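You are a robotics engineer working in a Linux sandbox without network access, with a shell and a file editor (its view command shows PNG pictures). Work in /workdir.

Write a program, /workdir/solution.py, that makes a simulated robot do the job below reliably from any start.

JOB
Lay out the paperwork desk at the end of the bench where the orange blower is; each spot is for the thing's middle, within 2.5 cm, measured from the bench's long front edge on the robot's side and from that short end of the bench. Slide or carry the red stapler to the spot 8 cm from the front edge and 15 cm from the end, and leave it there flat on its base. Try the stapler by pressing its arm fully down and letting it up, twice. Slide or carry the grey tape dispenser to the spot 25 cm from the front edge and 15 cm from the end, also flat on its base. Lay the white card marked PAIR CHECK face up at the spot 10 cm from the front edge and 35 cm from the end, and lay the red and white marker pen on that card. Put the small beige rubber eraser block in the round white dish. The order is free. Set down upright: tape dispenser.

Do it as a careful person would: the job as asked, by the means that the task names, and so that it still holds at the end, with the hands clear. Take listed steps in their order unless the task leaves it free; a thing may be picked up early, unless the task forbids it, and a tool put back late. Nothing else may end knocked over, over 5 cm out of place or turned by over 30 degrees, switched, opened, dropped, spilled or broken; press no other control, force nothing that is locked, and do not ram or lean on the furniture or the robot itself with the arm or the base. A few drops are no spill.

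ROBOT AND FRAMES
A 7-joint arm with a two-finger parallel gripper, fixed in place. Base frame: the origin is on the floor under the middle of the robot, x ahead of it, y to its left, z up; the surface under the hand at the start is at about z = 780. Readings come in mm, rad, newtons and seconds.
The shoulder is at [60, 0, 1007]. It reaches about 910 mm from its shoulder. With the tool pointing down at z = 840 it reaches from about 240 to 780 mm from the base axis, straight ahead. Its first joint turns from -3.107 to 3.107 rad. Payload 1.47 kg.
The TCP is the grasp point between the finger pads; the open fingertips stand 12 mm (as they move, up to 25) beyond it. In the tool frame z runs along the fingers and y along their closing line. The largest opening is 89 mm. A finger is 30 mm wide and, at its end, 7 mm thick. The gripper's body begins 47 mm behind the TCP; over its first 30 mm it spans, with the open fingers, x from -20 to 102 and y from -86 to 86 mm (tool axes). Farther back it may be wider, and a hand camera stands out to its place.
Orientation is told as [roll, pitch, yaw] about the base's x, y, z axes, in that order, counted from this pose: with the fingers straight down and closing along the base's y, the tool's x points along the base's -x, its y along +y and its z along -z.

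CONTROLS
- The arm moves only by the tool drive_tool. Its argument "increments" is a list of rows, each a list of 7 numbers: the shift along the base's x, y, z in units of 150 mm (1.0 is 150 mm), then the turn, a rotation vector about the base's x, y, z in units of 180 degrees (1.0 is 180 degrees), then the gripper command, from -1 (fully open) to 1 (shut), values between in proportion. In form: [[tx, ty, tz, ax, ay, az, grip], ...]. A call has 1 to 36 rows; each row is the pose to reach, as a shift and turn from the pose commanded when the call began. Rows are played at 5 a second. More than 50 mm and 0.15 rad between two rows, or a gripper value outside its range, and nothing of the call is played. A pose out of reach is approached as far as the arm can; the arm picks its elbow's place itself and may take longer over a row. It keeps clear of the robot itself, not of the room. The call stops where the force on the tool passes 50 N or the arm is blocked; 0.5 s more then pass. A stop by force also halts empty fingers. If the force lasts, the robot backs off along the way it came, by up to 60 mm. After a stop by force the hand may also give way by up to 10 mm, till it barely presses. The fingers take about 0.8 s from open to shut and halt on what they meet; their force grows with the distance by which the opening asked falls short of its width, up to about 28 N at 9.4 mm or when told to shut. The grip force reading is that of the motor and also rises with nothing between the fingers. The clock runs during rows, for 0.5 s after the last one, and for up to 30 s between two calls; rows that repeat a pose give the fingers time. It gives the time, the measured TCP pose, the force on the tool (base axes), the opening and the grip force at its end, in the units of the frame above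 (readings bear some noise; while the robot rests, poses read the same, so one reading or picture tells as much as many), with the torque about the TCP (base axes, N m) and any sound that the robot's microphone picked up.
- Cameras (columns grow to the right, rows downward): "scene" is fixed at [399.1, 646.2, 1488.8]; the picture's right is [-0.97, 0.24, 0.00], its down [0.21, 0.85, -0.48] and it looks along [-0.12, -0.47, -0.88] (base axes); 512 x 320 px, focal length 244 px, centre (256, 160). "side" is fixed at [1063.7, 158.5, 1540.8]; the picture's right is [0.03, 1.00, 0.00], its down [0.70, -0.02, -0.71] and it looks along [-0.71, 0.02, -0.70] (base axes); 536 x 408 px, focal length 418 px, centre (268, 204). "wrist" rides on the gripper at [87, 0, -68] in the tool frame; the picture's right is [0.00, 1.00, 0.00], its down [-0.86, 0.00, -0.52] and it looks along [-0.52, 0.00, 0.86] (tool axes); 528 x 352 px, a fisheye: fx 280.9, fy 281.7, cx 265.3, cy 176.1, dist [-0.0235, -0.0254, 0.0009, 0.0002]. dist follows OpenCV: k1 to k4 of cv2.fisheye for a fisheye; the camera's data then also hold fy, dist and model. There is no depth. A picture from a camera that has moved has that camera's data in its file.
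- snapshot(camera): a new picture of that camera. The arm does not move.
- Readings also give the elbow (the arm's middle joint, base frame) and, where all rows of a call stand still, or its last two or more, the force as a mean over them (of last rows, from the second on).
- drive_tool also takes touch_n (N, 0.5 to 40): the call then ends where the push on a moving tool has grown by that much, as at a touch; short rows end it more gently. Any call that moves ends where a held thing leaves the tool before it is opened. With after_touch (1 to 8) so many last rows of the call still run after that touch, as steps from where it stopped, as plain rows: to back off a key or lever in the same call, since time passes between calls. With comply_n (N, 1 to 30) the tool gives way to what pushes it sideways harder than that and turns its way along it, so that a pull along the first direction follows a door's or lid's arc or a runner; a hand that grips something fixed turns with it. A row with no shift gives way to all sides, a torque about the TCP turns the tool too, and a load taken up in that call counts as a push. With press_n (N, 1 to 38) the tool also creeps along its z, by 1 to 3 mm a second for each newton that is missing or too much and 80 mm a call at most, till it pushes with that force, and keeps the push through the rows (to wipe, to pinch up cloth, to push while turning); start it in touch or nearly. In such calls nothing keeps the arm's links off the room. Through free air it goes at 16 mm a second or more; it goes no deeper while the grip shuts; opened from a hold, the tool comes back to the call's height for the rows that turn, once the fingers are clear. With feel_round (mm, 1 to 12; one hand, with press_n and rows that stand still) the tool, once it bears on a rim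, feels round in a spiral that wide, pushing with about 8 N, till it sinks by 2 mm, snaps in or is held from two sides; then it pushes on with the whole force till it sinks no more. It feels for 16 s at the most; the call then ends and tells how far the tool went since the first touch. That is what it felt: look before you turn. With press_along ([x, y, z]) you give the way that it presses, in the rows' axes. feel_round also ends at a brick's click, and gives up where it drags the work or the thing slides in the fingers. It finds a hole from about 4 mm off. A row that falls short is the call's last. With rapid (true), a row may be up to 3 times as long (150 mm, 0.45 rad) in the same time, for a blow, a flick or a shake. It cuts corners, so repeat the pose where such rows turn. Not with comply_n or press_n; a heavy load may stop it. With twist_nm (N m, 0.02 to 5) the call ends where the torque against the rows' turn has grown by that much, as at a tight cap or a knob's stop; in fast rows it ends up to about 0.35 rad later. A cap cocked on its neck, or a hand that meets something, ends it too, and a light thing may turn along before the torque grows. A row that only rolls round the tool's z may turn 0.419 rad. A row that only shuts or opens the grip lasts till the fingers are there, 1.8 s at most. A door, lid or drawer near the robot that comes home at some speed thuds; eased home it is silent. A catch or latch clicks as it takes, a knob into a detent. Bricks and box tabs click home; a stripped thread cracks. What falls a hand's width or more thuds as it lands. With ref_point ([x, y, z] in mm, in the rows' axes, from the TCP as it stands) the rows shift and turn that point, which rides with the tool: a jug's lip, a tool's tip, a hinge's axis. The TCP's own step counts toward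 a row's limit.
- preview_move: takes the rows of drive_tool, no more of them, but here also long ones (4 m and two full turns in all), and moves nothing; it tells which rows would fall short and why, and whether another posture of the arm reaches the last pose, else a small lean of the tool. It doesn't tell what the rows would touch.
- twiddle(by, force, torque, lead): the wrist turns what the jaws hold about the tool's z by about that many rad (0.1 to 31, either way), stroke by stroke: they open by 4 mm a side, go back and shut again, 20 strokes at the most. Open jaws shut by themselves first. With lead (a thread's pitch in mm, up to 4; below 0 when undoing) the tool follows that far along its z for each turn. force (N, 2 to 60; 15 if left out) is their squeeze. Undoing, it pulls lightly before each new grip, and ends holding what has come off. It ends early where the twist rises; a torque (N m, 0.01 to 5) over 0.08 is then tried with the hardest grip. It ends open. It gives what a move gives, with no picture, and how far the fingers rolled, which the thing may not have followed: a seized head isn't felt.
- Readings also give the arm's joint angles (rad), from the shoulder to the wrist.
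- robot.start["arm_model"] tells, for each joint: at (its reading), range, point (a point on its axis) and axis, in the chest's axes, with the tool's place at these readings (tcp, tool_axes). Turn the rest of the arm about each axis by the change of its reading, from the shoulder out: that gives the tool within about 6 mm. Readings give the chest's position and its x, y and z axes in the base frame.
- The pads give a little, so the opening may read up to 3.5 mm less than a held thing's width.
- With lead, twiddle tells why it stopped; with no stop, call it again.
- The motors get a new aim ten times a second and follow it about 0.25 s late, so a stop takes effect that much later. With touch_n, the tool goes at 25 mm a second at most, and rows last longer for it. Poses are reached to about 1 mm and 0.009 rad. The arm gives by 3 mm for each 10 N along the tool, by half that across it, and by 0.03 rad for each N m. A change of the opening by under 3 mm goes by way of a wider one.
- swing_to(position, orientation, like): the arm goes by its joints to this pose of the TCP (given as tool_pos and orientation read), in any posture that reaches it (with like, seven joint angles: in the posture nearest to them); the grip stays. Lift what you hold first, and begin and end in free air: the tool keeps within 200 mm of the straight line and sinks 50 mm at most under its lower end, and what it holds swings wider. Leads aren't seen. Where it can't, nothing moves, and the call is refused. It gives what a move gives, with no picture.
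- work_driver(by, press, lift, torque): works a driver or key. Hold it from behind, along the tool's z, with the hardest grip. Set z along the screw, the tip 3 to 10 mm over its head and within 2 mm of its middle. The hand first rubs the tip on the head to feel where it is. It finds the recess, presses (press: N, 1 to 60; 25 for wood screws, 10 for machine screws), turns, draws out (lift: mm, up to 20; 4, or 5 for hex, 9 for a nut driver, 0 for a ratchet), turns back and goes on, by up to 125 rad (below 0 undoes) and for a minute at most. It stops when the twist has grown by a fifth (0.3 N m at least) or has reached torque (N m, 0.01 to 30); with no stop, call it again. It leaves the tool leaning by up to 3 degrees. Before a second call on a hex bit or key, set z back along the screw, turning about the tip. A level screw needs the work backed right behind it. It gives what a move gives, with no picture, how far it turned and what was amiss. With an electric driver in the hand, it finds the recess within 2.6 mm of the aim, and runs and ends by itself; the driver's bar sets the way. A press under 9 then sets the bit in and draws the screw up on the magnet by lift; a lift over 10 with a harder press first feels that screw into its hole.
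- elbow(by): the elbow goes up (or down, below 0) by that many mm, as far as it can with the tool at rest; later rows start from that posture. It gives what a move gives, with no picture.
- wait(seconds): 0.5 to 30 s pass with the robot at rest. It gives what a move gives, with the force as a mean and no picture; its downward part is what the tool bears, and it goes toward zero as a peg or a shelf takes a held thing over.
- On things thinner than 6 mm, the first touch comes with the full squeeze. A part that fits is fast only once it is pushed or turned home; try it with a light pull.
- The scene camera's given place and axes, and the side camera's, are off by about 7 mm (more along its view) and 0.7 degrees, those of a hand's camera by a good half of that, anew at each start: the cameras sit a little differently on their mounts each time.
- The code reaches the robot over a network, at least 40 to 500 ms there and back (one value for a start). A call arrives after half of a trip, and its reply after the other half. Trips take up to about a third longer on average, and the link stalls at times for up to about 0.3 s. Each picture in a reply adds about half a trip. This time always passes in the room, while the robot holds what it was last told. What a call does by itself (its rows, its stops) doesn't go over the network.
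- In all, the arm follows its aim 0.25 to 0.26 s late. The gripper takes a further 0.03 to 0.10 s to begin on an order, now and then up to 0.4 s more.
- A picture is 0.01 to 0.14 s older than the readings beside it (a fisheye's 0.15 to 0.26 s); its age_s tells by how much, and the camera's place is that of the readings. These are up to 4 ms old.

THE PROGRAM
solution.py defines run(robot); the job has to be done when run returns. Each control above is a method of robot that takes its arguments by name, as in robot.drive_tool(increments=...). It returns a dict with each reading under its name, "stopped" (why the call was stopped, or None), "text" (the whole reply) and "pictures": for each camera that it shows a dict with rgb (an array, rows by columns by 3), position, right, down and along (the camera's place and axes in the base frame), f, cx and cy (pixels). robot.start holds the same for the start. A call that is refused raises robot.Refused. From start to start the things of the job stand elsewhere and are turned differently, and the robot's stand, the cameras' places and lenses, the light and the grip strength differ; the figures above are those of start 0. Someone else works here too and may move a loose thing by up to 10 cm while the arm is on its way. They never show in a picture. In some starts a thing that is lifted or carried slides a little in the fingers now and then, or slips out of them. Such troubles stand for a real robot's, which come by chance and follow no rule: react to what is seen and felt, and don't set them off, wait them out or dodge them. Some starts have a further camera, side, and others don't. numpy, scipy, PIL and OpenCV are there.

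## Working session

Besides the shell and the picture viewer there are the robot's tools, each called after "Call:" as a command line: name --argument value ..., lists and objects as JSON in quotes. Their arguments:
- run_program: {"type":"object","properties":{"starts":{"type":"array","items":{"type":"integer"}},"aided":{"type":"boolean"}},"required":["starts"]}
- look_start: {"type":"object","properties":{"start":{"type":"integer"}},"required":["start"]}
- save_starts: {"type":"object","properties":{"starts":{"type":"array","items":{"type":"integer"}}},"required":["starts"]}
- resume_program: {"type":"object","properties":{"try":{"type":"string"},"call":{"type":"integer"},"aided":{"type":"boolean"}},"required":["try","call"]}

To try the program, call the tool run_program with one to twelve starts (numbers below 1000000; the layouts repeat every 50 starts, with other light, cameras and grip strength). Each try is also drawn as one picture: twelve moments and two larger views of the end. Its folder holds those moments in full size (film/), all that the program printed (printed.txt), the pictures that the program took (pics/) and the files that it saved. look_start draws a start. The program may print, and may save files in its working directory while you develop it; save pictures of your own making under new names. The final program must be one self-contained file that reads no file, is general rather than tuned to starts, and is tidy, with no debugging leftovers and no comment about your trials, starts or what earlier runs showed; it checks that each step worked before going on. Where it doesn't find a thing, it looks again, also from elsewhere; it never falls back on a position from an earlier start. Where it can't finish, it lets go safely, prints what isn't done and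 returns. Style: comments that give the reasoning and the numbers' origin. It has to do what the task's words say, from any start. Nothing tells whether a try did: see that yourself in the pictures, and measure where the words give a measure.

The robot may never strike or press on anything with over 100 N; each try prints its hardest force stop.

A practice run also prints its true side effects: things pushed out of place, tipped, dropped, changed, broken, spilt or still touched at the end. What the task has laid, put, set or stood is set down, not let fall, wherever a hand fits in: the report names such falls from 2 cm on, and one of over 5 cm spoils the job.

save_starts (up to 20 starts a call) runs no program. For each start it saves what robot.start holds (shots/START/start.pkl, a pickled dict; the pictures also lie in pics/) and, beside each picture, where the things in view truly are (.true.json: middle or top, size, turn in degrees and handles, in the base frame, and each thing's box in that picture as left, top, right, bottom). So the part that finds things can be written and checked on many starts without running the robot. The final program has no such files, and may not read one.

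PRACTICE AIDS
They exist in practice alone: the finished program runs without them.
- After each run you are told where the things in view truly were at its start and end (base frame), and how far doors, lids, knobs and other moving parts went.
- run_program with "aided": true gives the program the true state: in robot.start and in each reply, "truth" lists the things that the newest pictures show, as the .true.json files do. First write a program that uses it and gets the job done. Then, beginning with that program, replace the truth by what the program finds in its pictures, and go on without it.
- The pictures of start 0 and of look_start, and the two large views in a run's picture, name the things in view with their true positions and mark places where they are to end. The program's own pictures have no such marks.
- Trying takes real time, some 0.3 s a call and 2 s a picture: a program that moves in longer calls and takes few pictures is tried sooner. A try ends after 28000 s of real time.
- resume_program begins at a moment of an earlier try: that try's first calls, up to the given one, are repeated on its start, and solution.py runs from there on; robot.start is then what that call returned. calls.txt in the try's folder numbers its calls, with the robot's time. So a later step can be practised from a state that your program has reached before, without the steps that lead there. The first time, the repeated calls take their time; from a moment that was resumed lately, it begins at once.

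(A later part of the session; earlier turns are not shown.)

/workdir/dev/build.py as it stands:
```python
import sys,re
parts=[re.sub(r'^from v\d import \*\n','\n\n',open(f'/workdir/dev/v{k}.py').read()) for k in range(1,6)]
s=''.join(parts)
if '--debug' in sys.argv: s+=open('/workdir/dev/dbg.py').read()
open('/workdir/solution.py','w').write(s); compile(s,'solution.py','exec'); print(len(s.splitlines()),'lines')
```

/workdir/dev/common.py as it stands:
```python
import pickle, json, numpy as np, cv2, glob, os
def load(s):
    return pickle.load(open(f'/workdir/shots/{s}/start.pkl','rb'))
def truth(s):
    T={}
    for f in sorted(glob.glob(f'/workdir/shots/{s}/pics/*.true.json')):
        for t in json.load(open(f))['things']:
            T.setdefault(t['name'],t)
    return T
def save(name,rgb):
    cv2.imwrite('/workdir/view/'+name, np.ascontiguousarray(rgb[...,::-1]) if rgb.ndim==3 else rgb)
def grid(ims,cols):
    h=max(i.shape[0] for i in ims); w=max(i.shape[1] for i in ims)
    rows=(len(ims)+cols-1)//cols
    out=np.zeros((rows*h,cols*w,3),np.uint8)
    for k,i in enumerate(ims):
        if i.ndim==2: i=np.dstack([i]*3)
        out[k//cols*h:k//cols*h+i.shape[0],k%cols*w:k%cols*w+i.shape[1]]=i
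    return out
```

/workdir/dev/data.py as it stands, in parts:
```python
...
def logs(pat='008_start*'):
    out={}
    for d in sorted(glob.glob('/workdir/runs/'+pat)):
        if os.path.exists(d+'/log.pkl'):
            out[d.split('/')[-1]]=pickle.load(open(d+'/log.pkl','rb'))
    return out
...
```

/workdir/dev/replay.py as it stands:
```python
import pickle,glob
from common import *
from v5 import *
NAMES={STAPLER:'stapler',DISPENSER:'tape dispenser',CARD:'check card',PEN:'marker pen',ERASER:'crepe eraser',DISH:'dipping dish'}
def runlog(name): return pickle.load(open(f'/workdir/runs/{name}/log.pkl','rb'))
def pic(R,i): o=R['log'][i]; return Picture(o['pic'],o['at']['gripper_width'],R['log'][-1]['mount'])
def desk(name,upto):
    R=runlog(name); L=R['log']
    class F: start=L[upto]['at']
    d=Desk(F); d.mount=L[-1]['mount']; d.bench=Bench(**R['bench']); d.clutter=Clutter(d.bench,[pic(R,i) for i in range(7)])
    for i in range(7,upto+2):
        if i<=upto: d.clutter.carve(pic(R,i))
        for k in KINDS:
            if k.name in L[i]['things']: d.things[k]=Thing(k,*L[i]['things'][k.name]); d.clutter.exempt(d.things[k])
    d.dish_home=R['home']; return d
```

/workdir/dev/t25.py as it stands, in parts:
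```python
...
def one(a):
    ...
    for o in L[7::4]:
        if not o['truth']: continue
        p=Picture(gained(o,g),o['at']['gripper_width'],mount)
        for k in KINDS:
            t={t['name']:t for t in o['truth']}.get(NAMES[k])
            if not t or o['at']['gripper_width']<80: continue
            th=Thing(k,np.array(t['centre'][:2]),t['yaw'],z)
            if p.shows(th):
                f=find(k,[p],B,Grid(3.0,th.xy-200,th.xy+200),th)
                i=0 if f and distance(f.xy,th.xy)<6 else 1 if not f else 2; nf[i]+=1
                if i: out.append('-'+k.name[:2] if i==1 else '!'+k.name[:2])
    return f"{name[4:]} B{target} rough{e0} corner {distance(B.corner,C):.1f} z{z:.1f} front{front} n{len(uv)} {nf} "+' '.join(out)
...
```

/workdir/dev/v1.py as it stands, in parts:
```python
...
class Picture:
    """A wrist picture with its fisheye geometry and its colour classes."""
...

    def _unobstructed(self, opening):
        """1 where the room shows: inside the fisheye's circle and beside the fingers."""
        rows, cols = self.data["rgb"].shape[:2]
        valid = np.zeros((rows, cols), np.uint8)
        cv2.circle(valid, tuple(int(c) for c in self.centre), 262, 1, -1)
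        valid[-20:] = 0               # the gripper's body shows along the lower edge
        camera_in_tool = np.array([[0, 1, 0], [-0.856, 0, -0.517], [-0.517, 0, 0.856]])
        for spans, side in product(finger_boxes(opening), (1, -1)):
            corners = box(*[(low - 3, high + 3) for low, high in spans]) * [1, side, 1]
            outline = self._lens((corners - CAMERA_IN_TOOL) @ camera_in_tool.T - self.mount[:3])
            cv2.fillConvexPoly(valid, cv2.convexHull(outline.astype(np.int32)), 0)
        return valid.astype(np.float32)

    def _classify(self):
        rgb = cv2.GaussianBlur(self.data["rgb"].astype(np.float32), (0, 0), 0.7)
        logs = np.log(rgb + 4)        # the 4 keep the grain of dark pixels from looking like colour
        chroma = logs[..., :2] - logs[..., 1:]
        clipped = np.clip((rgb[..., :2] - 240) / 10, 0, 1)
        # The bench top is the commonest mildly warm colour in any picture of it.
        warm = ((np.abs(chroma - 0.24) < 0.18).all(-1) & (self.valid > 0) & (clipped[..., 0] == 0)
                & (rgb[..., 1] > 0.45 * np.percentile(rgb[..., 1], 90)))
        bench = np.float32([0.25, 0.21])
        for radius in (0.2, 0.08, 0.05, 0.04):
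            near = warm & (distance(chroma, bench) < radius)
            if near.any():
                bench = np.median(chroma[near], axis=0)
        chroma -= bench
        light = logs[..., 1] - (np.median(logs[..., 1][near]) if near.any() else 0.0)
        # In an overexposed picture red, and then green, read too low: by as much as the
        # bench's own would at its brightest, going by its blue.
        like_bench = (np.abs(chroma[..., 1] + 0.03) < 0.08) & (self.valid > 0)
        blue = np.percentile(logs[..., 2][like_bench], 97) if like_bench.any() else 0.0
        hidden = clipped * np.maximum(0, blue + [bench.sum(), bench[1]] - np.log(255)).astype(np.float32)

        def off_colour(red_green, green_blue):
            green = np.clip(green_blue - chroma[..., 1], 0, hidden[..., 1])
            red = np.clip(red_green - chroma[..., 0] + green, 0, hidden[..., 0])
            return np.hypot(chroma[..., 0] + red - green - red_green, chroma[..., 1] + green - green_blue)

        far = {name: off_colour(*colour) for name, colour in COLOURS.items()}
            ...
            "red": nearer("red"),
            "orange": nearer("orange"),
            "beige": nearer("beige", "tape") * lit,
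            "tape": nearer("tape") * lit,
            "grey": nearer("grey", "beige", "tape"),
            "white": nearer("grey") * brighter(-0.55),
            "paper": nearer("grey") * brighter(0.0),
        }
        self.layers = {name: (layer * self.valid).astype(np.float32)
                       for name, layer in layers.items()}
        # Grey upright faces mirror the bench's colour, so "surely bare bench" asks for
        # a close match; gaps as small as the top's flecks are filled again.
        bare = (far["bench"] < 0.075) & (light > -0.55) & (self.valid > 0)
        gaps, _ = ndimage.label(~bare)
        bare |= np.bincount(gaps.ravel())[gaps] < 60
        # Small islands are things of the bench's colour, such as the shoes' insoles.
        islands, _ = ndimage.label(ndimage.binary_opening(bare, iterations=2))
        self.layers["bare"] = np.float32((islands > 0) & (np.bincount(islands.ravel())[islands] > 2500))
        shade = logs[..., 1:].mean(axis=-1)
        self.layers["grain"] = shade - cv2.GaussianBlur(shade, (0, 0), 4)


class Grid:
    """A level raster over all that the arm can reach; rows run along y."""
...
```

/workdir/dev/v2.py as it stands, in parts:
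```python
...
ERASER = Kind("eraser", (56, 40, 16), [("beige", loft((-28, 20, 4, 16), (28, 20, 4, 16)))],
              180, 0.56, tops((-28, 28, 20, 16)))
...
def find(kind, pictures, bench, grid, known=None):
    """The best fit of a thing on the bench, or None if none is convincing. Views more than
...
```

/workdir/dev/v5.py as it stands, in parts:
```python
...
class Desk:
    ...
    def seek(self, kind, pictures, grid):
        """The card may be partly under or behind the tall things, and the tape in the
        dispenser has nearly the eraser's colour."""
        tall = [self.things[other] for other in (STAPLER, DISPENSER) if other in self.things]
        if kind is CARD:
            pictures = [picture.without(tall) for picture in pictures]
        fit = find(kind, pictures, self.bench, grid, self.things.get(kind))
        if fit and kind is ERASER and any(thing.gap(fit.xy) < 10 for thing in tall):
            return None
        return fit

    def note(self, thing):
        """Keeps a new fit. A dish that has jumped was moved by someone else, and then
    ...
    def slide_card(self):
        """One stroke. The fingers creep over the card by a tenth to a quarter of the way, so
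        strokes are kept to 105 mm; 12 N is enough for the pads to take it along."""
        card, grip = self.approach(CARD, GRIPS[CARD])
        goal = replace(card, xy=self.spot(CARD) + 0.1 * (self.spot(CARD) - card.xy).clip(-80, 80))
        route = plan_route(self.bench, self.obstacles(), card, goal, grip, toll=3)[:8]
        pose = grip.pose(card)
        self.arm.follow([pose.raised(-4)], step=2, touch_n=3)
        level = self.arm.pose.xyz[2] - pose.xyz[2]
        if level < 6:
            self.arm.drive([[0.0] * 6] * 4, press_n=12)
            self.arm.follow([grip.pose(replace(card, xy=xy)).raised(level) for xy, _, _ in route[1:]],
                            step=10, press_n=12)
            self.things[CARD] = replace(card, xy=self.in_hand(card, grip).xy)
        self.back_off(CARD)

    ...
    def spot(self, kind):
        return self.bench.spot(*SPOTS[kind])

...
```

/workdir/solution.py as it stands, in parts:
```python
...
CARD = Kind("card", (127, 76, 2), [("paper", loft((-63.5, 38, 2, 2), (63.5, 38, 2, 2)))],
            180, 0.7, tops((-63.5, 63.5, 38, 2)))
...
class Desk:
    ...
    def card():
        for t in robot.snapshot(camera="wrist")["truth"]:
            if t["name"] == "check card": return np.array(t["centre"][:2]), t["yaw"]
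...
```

```bash
cd /workdir/dev; python - <<'E'
def sub(f,a,b):
    s=open(f).read(); assert s.count(a)==1,(f,a,s.count(a)); open(f,'w').write(s.replace(a,b))
sub('v5.py','''        """One stroke. The fingers creep over the card by a tenth to a quarter of the way, so
        strokes are kept to 105 mm; 12 N is enough for the pads to take it along."""''','''        """One stroke. At 7 N the pads take the card along; pressed harder, it judders. They
        creep over it by about a sixth of the way, so strokes are kept to 105 mm."""''')
sub('v5.py','''self.spot(CARD) + 0.1 * (self.spot(CARD) - card.xy).clip(-80, 80))''','''self.spot(CARD) + (self.spot(CARD) - card.xy).clip(-80, 80) / 6)''')
sub('v5.py','''[[0.0] * 6] * 4, press_n=12)''','''[[0.0] * 6] * 4, press_n=7)''')
sub('v5.py','''step=10, press_n=12)''','''step=5.5, press_n=7, touch_n=20)''')
E
python build.py --debug
cat > t26.py <<'E'
from replay import *
import sys
R=runlog(sys.argv[1]); ims=[]
for i in map(int,sys.argv[2:]):
    p=pic(R,i); rgb=cv2.GaussianBlur(p.data['rgb'].astype(np.float32),(0,0),.7); b=np.log(rgb[...,2]+4)
    rel=np.clip(.5+(b-cv2.GaussianBlur(b,(0,0),8))/0.1,0,1)
    ims+= [np.clip((rgb[...,2]-150)*2.4,0,255).astype(np.uint8),(rel*255).astype(np.uint8),(np.clip((rgb[...,1]-240)/10,0,1)*255).astype(np.uint8)]
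save('a.png',grid(ims,3))
E
python t26.py 021_start128 0 6
```

```text
1761 lines
```

View /workdir/view/a.png

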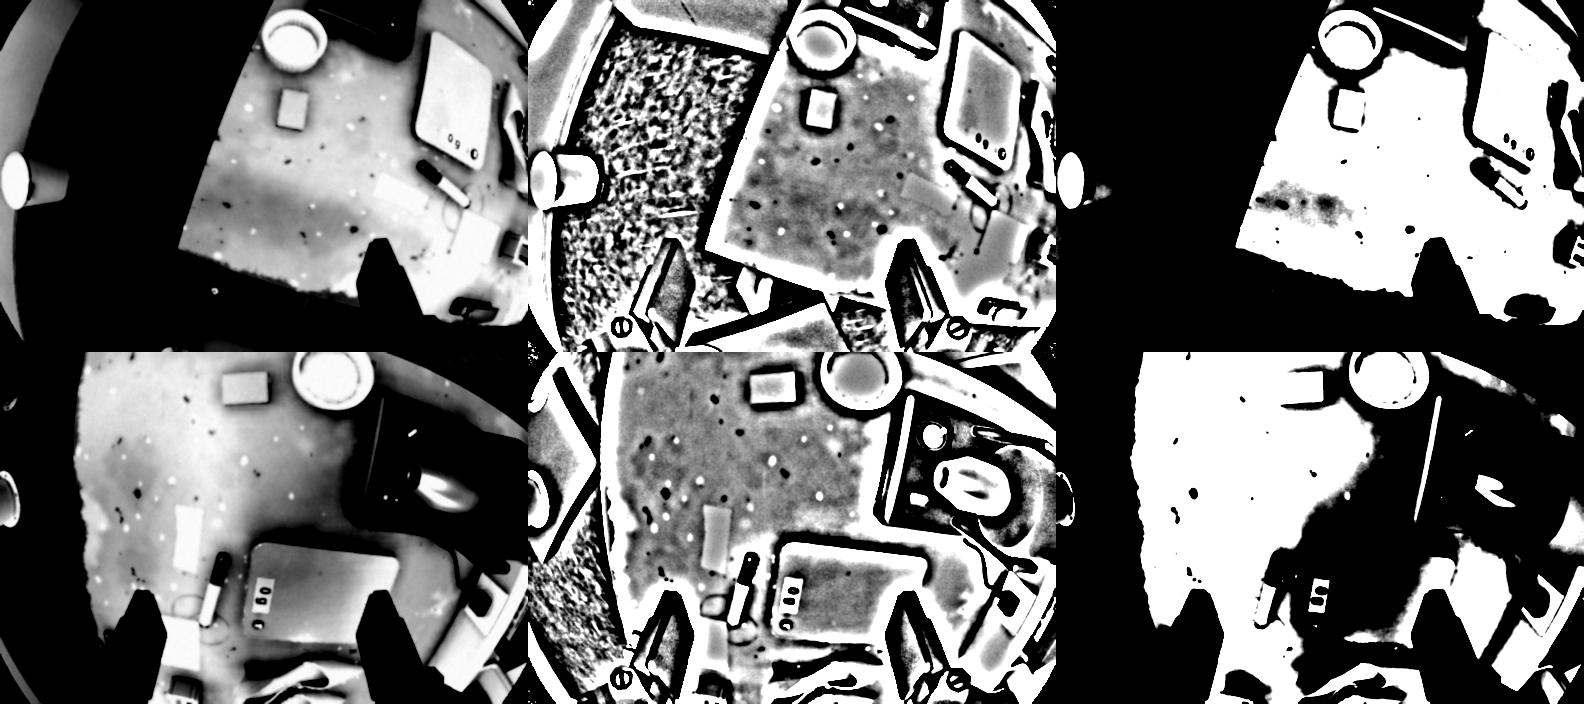

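```bash
cd /workdir/dev; python - <<'E'
def sub(f,a,b):
    s=open(f).read(); assert s.count(a)==1,(f,a,s.count(a)); open(f,'w').write(s.replace(a,b))
sub('v1.py','''        self.layers = {name: (layer * self.valid)''','''        # Where even green is washed out, light things still stand out in blue from the shade
        # round their foot.
        glare = cv2.dilate(hidden[..., 1], np.ones((11, 11))) > 0
        relief = np.clip(0.45 + (logs[..., 2] - cv2.GaussianBlur(logs[..., 2], (0, 0), 12)) / 0.1, 0, 1)
        for name in ("beige", "white", "paper"):
            layers[name] = np.where(glare, relief, layers[name])
        self.layers = {name: (layer * self.valid)''')
E
python t25.py 0,180,200,225 021_start114 021_start166 021_start279 028_start300 | cut -c1-230; python t25.py 0 021_start128 028_start312 028_start410 | cut -c1-250
```

```text
start114 B0 rough(8, -0.5) corner 1.6 z779.9 front0 n12142 [14, 0, 1] eras:1/0.96 dish:1/0.94 stap:1/0.98 tape:1/0.70 card:1/1.00 mark:1/0.88 !er
start166 B0 rough(2, 0.0) corner 1.3 z780.1 front0 n12274 [12, 0, 0] eras:0/0.96 dish:0/0.82 stap:1/0.96 tape:2/0.81 card:0/0.98 mark:1/0.90
start279 B0 rough(5, 0.0) corner 1.6 z779.8 front0 n12618 [9, 0, 0] eras:1/0.94 dish:1/0.91 stap:1/0.95 tape:1/0.59 card:1/0.99 mark:2/0.88
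start300 B0 rough(5, 0.5) corner 1.2 z780.1 front0 n12487 [8, 0, 0] eras:1/0.94 dish:1/0.91 stap:1/0.92 tape:1/0.68 card:1/1.00 mark:2/0.87
start114 B180 rough(6, -0.5) corner 3.4 z780.0 front43 n11338 [12, 1, 2] eras:1/0.57 dish:1/0.94 stap:0/0.98 tape:1/0.68 card:2/0.96 mark:1/0.89 !er -di !er
start166 B180 rough(3, 0.0) corner 3.1 z780.6 front75 n11199 [11, 1, 0] eras:-- dish:-- stap:1/0.96 tape:2/0.75 card:0/0.95 mark:2/0.90 -di
start279 B180 rough(11, 0.0) corner 2.8 z779.8 front0 n12408 [9, 0, 0] eras:1/0.86 dish:1/0.89 stap:1/0.93 tape:1/0.62 card:1/0.83 mark:2/0.89
start300 B180 rough(6, 0.5) corner 2.9 z779.8 front105 n11647 [8, 0, 0] eras:-- dish:-- stap:0/0.91 tape:1/0.66 card:2/0.75 mark:2/0.86
start114 B200 rough(6, -0.5) corner 3.5 z780.4 front288 n11577 [12, 2, 1] eras:253/0.58 dish:2/0.94 stap:0/0.97 tape:1/0.67 card:2/0.90 mark:1/0.89 -di !er -er
021_start166 200 no bench
start279 B200 rough(10, 0.0) corner 3.2 z779.9 front588 n12008 [9, 0, 0] eras:499/0.57 dish:2/0.78 stap:1/0.93 tape:2/0.60 card:-- mark:2/0.89
start300 B200 rough(6, 0.5) corner 3.7 z779.8 front795 n12684 [8, 0, 0] eras:-- dish:-- stap:1/0.87 tape:1/0.64 card:-- mark:2/0.85
start114 B225 rough(4, -1.0) corner 5.3 z780.1 front1914 n12742 [10, 4, 1] eras:272/0.58 dish:2/0.88 stap:0/0.92 tape:-- card:-- mark:1/0.87 !er -di -er -er -ta
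021_start166 225 no bench
start279 B225 rough(10, 0.0) corner 3.3 z779.6 front234 n10464 [9, 0, 0] eras:285/0.66 dish:3/0.69 stap:1/0.91 tape:1/0.55 card:-- mark:2/0.88
start300 B225 rough(6, 0.5) corner 5.0 z778.5 front726 n8720 [5, 4, 0] eras:-- dish:-- stap:0/0.83 tape:-- card:-- mark:2/0.77 -ta -ca -ta -ca
start128 B0 rough(8, 0.5) corner 4.2 z779.6 front0 n7510 [27, 0, 2] eras:-- dish:4/0.64 stap:1/0.98 tape:2/0.65 card:-- mark:3/0.78 !er !er
start312 B0 rough(1, 0.0) corner 0.5 z779.5 front0 n12386 [12, 0, 0] eras:2/0.94 dish:3/0.86 stap:1/0.97 tape:1/0.70 card:2/0.99 mark:3/0.90
start410 B0 rough(6, 0.0) corner 1.3 z779.6 front0 n12504 [14, 0, 0] eras:0/0.95 dish:1/0.96 stap:1/1.00 tape:1/0.66 card:1/1.00 mark:1/0.88
```

```bash
cd /workdir/dev; python - <<'E'
def sub(f,a,b):
    s=open(f).read(); assert s.count(a)==1,(f,a,s.count(a)); open(f,'w').write(s.replace(a,b))
s=open('v1.py').read(); a=s.index('        # Where even green is washed out'); b=s.index('        self.layers = {name: (layer * self.valid)')
open('v1.py','w').write(s[:a]+s[b:])
sub('v1.py','''        shade = logs[..., 1:].mean(axis=-1)
''','''        self.washed_out = np.mean(hidden[..., 1] > 0) > 0.05
        relief = logs[..., 2] - cv2.GaussianBlur(logs[..., 2], (0, 0), 12)
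        self.layers["relief"] = np.clip(0.45 + relief / 0.1, 0, 1) * (rgb[..., 0] > 240) * self.valid
        shade = logs[..., 1:].mean(axis=-1)
''')
sub('v1.py','''    def _unobstructed(''','''    def in_relief(self):
        """Where even green is clipped, colour tells nothing; but in blue, light things still
        stand out from the shade round their foot."""
        other = copy(self)
        other.layers = {**self.layers, **dict.fromkeys(("beige", "white", "paper"), self.layers["relief"])}
        return other

    def _unobstructed(''')
sub('v1.py','''        like_bench = (np.abs(chroma[..., 1] + 0.03) < 0.08) & (self.valid > 0)
        blue = np.percentile(logs[..., 2][like_bench], 97) if like_bench.any() else 0.0''','''        like_bench = (np.abs(chroma[..., 1] + 0.04) < 0.09) & (self.valid > 0)
        blue = np.percentile(logs[..., 2][like_bench], 98) if like_bench.any() else 0.0''')
sub('v5.py','''        fit = find(kind, pictures, self.bench, grid, self.things.get(kind))
''','''        fit = find(kind, pictures, self.bench, grid, self.things.get(kind))
        if not fit and any(picture.washed_out for picture in pictures):
            fit = find(replace(kind, sure=max(kind.sure, 0.7)), [p.in_relief() for p in pictures],
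                       self.bench, grid, self.things.get(kind))
            fit = fit and replace(fit, kind=kind)
''')
sub('t25.py','''                f=find(k,[p],B,Grid(3.0,th.xy-200,th.xy+200),th)''','''                d.things={k:th}; f=d.seek(k,[p],Grid(3.0,th.xy-200,th.xy+200))''')
E
python t25.py 180,200,225 021_start114 021_start166 028_start300 | cut -c1-230; python t25.py 0 021_start128 028_start312 | cut -c1-250
python - <<'E'
from replay import *
ims=[]
for n,t in (('021_start166',200),('028_start300',200)):
    L=runlog(n)['log']; g=t/np.median(L[1]['pic']['rgb'][150:230,200:330,2])
    for i in (0,):
        d=dict(L[i]['pic']); d['rgb']=np.clip(d['rgb']*g,0,255).astype(np.uint8); p=Picture(d,88,np.zeros(6)); Y=p.layers
        ims+=[d['rgb'],(np.dstack([Y['bench'],Y['bare'],Y['orange']])*255).astype(np.uint8),(np.dstack([np.maximum(Y['red'],Y['beige']),np.maximum(Y['beige'],Y['paper']),Y['white']])*255).astype(np.uint8)]
save('a.png',grid(ims,3))
E
```

```text
start114 B180 rough(6, -0.5) corner 3.4 z780.0 front0 n11232 [14, 0, 1] eras:1/0.72 dish:1/0.96 stap:1/0.97 tape:1/0.68 card:1/1.00 mark:1/0.89 !er
start166 B180 rough(3, 0.0) corner 3.2 z780.9 front0 n9705 [12, 0, 0] eras:-- dish:0/0.86 stap:1/0.96 tape:2/0.74 card:1/0.82 mark:1/0.91
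start300 B180 rough(6, 0.5) corner 2.9 z779.8 front0 n9749 [8, 0, 0] eras:-- dish:0/0.89 stap:0/0.91 tape:1/0.66 card:1/0.91 mark:2/0.90
start114 B200 rough(6, -0.5) corner 3.5 z780.3 front268 n10731 [13, 1, 1] eras:1/0.58 dish:1/0.97 stap:0/0.97 tape:1/0.67 card:1/0.85 mark:1/0.89 -er !er
021_start166 200 no bench
start300 B200 rough(6, 0.5) corner 3.7 z779.8 front265 n8338 [8, 0, 0] eras:347/0.61 dish:1/0.87 stap:1/0.87 tape:1/0.64 card:-- mark:2/0.89
start114 B225 rough(4, -1.0) corner 5.2 z780.0 front1559 n10554 [11, 3, 1] eras:-- dish:1/0.98 stap:0/0.94 tape:-- card:-- mark:2/0.89 -er !er -er -ta
021_start166 225 no bench
start300 B225 rough(6, 0.5) corner 4.5 z781.0 front434 n8280 [6, 2, 0] eras:-- dish:2/0.65 stap:2/0.82 tape:-- card:-- mark:2/0.85 -ta -ca
start128 B0 rough(8, 0.5) corner 4.0 z778.6 front0 n7446 [21, 6, 0] eras:-- dish:-- stap:2/0.97 tape:2/0.63 card:1/0.84 mark:3/0.72 -er -er -er -er -er -er
start312 B0 rough(1, 0.0) corner 0.5 z779.5 front0 n12285 [12, 0, 0] eras:2/0.94 dish:3/0.86 stap:1/0.97 tape:1/0.70 card:2/0.99 mark:3/0.90
```

View /workdir/view/a.png

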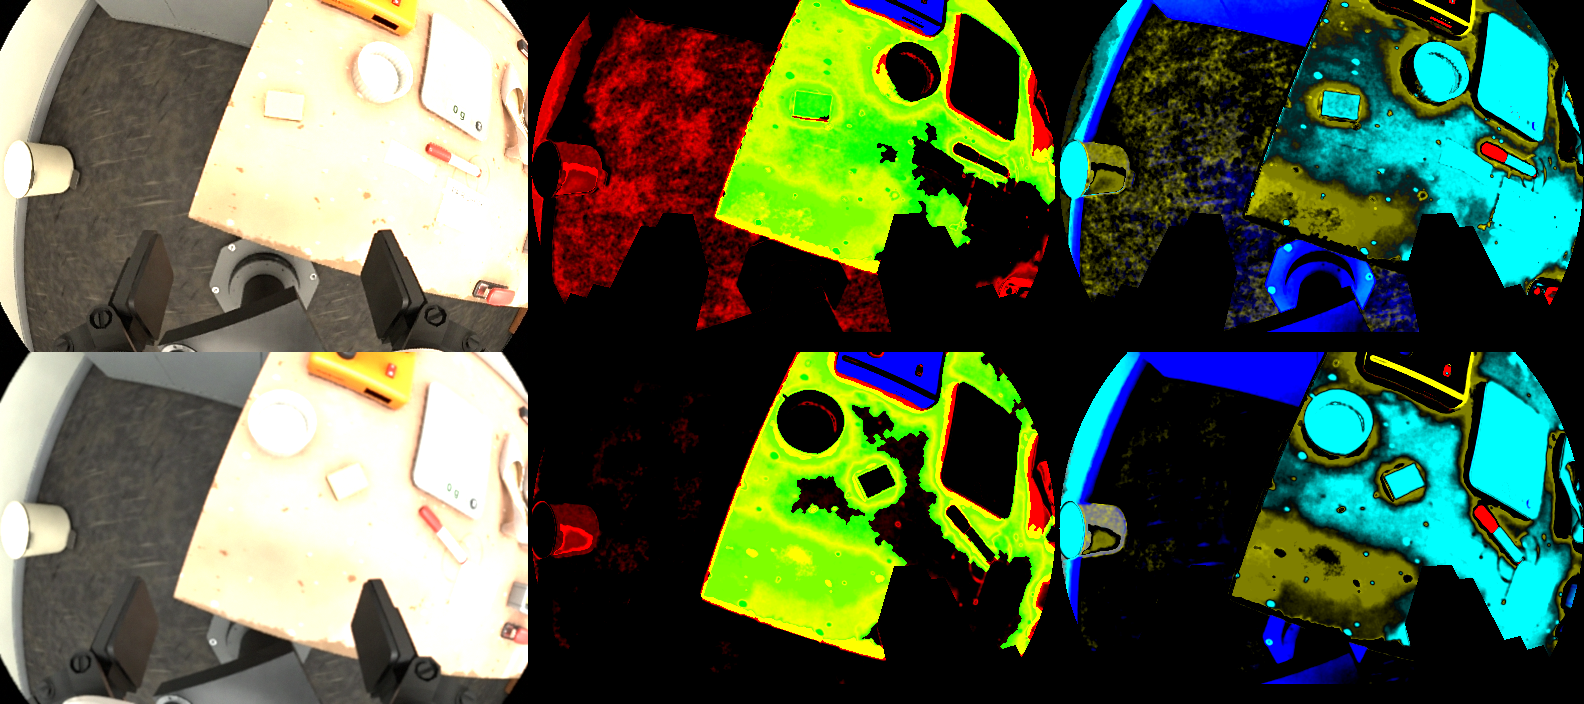

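```bash
cd /workdir/dev; python - <<'E'
def sub(f,a,b):
    s=open(f).read(); assert s.count(a)==1,(f,a,s.count(a)); open(f,'w').write(s.replace(a,b))
def cut(f,a,b):
    s=open(f).read(); i=s.index(a); j=s.index(b,i); open(f,'w').write(s[:i]+s[j:])
cut('v1.py','        self.washed_out =','        shade = logs')
cut('v1.py','    def in_relief(self):','    def _unobstructed(')
cut('v5.py','        if not fit and any(picture.washed_out','        if fit and kind is ERASER')
s=open('v1.py').read(); a=s.index('        light = logs[..., 1] - (np.median'); b=s.index('        def off_colour(')
open('v1.py','w').write(s[:a]+'''        # Green against blue holds longest as a picture is overexposed. Red, and then green,
        # read too low there: by as much as the bench's would at its brightest, going by blue.
        like_bench = (np.abs(chroma[..., 1] + 0.03) < 0.08) & lit_up & (self.valid > 0)
        bench_logs = logs[near | like_bench] if (near | like_bench).any() else np.zeros((1, 3), np.float32)
        light = logs[..., 1] - np.median(bench_logs[:, 1])
        brightest = np.percentile(bench_logs[:, 2], 97) + np.float32([bench.sum(), bench[1]])
        hidden = clipped * np.maximum(0, brightest - np.log(255)).astype(np.float32)

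'''+s[b:])
sub('v1.py','''        warm = ((np.abs(chroma - 0.24) < 0.18).all(-1) & (self.valid > 0) & (clipped[..., 0] == 0)
                & (rgb[..., 1] > 0.45 * np.percentile(rgb[..., 1], 90)))''','''        lit_up = rgb[..., 1] > 0.45 * np.percentile(rgb[..., 1], 90)
        warm = (np.abs(chroma - 0.24) < 0.18).all(-1) & lit_up & (self.valid > 0) & (clipped[..., 0] == 0)''')
sub('v1.py','''(far["bench"] < 0.075) & (light > -0.55)''','''(far["bench"] < np.minimum(0.075, far["grey"] - 0.05)) & (light > -0.55)''')
E
python t25.py 0,160,180 021_start114 021_start166 028_start300 021_start59 | cut -c1-200; python t25.py 0 021_start128 028_start312 028_start410 020_start161| cut -c1-200
```

```text
start114 B0 rough(8, -0.5) corner 1.6 z779.9 front0 n12139 [14, 0, 1] eras:1/0.96 dish:1/0.94 stap:1/0.98 tape:1/0.70 card:1/1.00 mark:1/0.88 !er
start166 B0 rough(2, 0.0) corner 1.3 z780.1 front0 n12273 [12, 0, 0] eras:0/0.96 dish:0/0.82 stap:1/0.96 tape:2/0.81 card:0/0.98 mark:1/0.90
start300 B0 rough(5, 0.5) corner 1.3 z780.1 front0 n12478 [8, 0, 0] eras:1/0.94 dish:1/0.91 stap:1/0.92 tape:1/0.68 card:1/1.00 mark:2/0.87
start59 B0 rough(5, 0.0) corner 2.8 z780.3 front0 n12560 [14, 0, 0] eras:0/0.96 dish:1/0.89 stap:1/1.00 tape:1/0.69 card:1/0.98 mark:1/0.87
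start114 B160 rough(8, -0.5) corner 1.1 z780.0 front0 n12272 [14, 0, 1] eras:1/0.96 dish:2/0.90 stap:1/0.98 tape:2/0.71 card:2/1.00 mark:1/0.89 !er
start166 B160 rough(2, 0.0) corner 0.8 z780.4 front0 n12615 [12, 0, 0] eras:1/0.60 dish:1/0.89 stap:1/0.97 tape:2/0.76 card:1/0.94 mark:1/0.89
start300 B160 rough(3, 0.5) corner 1.1 z780.1 front0 n12245 [8, 0, 0] eras:1/0.82 dish:0/0.90 stap:0/0.92 tape:1/0.70 card:1/0.93 mark:2/0.87
start59 B160 rough(5, 0.0) corner 3.5 z780.2 front0 n12445 [14, 0, 0] eras:1/0.97 dish:1/0.86 stap:1/1.00 tape:1/0.69 card:1/0.95 mark:1/0.87
start114 B180 rough(6, -0.5) corner 1.6 z780.0 front276 n12848 [14, 0, 1] eras:1/0.70 dish:1/0.96 stap:0/0.97 tape:1/0.68 card:1/1.00 mark:1/0.89 !er
start166 B180 rough(2, 0.0) corner 1.0 z780.8 front461 n14046 [12, 0, 0] eras:-- dish:0/0.87 stap:1/0.97 tape:2/0.75 card:1/0.92 mark:1/0.91
start300 B180 rough(3, 0.5) corner 1.4 z779.8 front0 n12635 [8, 0, 0] eras:-- dish:0/0.94 stap:0/0.91 tape:1/0.66 card:1/0.91 mark:2/0.90
start59 B180 rough(5, 0.0) corner 2.5 z780.3 front0 n12638 [14, 0, 0] eras:1/0.85 dish:1/0.95 stap:1/1.00 tape:1/0.66 card:1/0.85 mark:1/0.88
start128 B0 rough(7, 0.5) corner 1.4 z779.6 front1371 n15680 [22, 6, 0] eras:-- dish:-- stap:1/0.98 tape:2/0.66 card:-- mark:3/0.76 -er -er -er -er -er -er
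start312 B0 rough(1, 0.0) corner 0.4 z779.5 front0 n12391 [12, 0, 0] eras:2/0.94 dish:3/0.86 stap:1/0.97 tape:1/0.70 card:2/0.99 mark:3/0.90
start410 B0 rough(6, 0.0) corner 1.2 z779.6 front0 n12572 [14, 0, 0] eras:0/0.95 dish:1/0.96 stap:1/1.00 tape:1/0.66 card:1/1.00 mark:1/0.88
start161 B0 rough(2, 0.0) corner 2.5 z779.3 front0 n12593 [15, 0, 1] eras:0/0.93 dish:1/0.90 stap:1/0.95 tape:2/0.76 card:1/1.00 mark:1/0.88 !er
```

```bash
cd /workdir/dev; python build.py --debug; wc -l ../solution.py
```

```text
1762 lines
1762 ../solution.py
```

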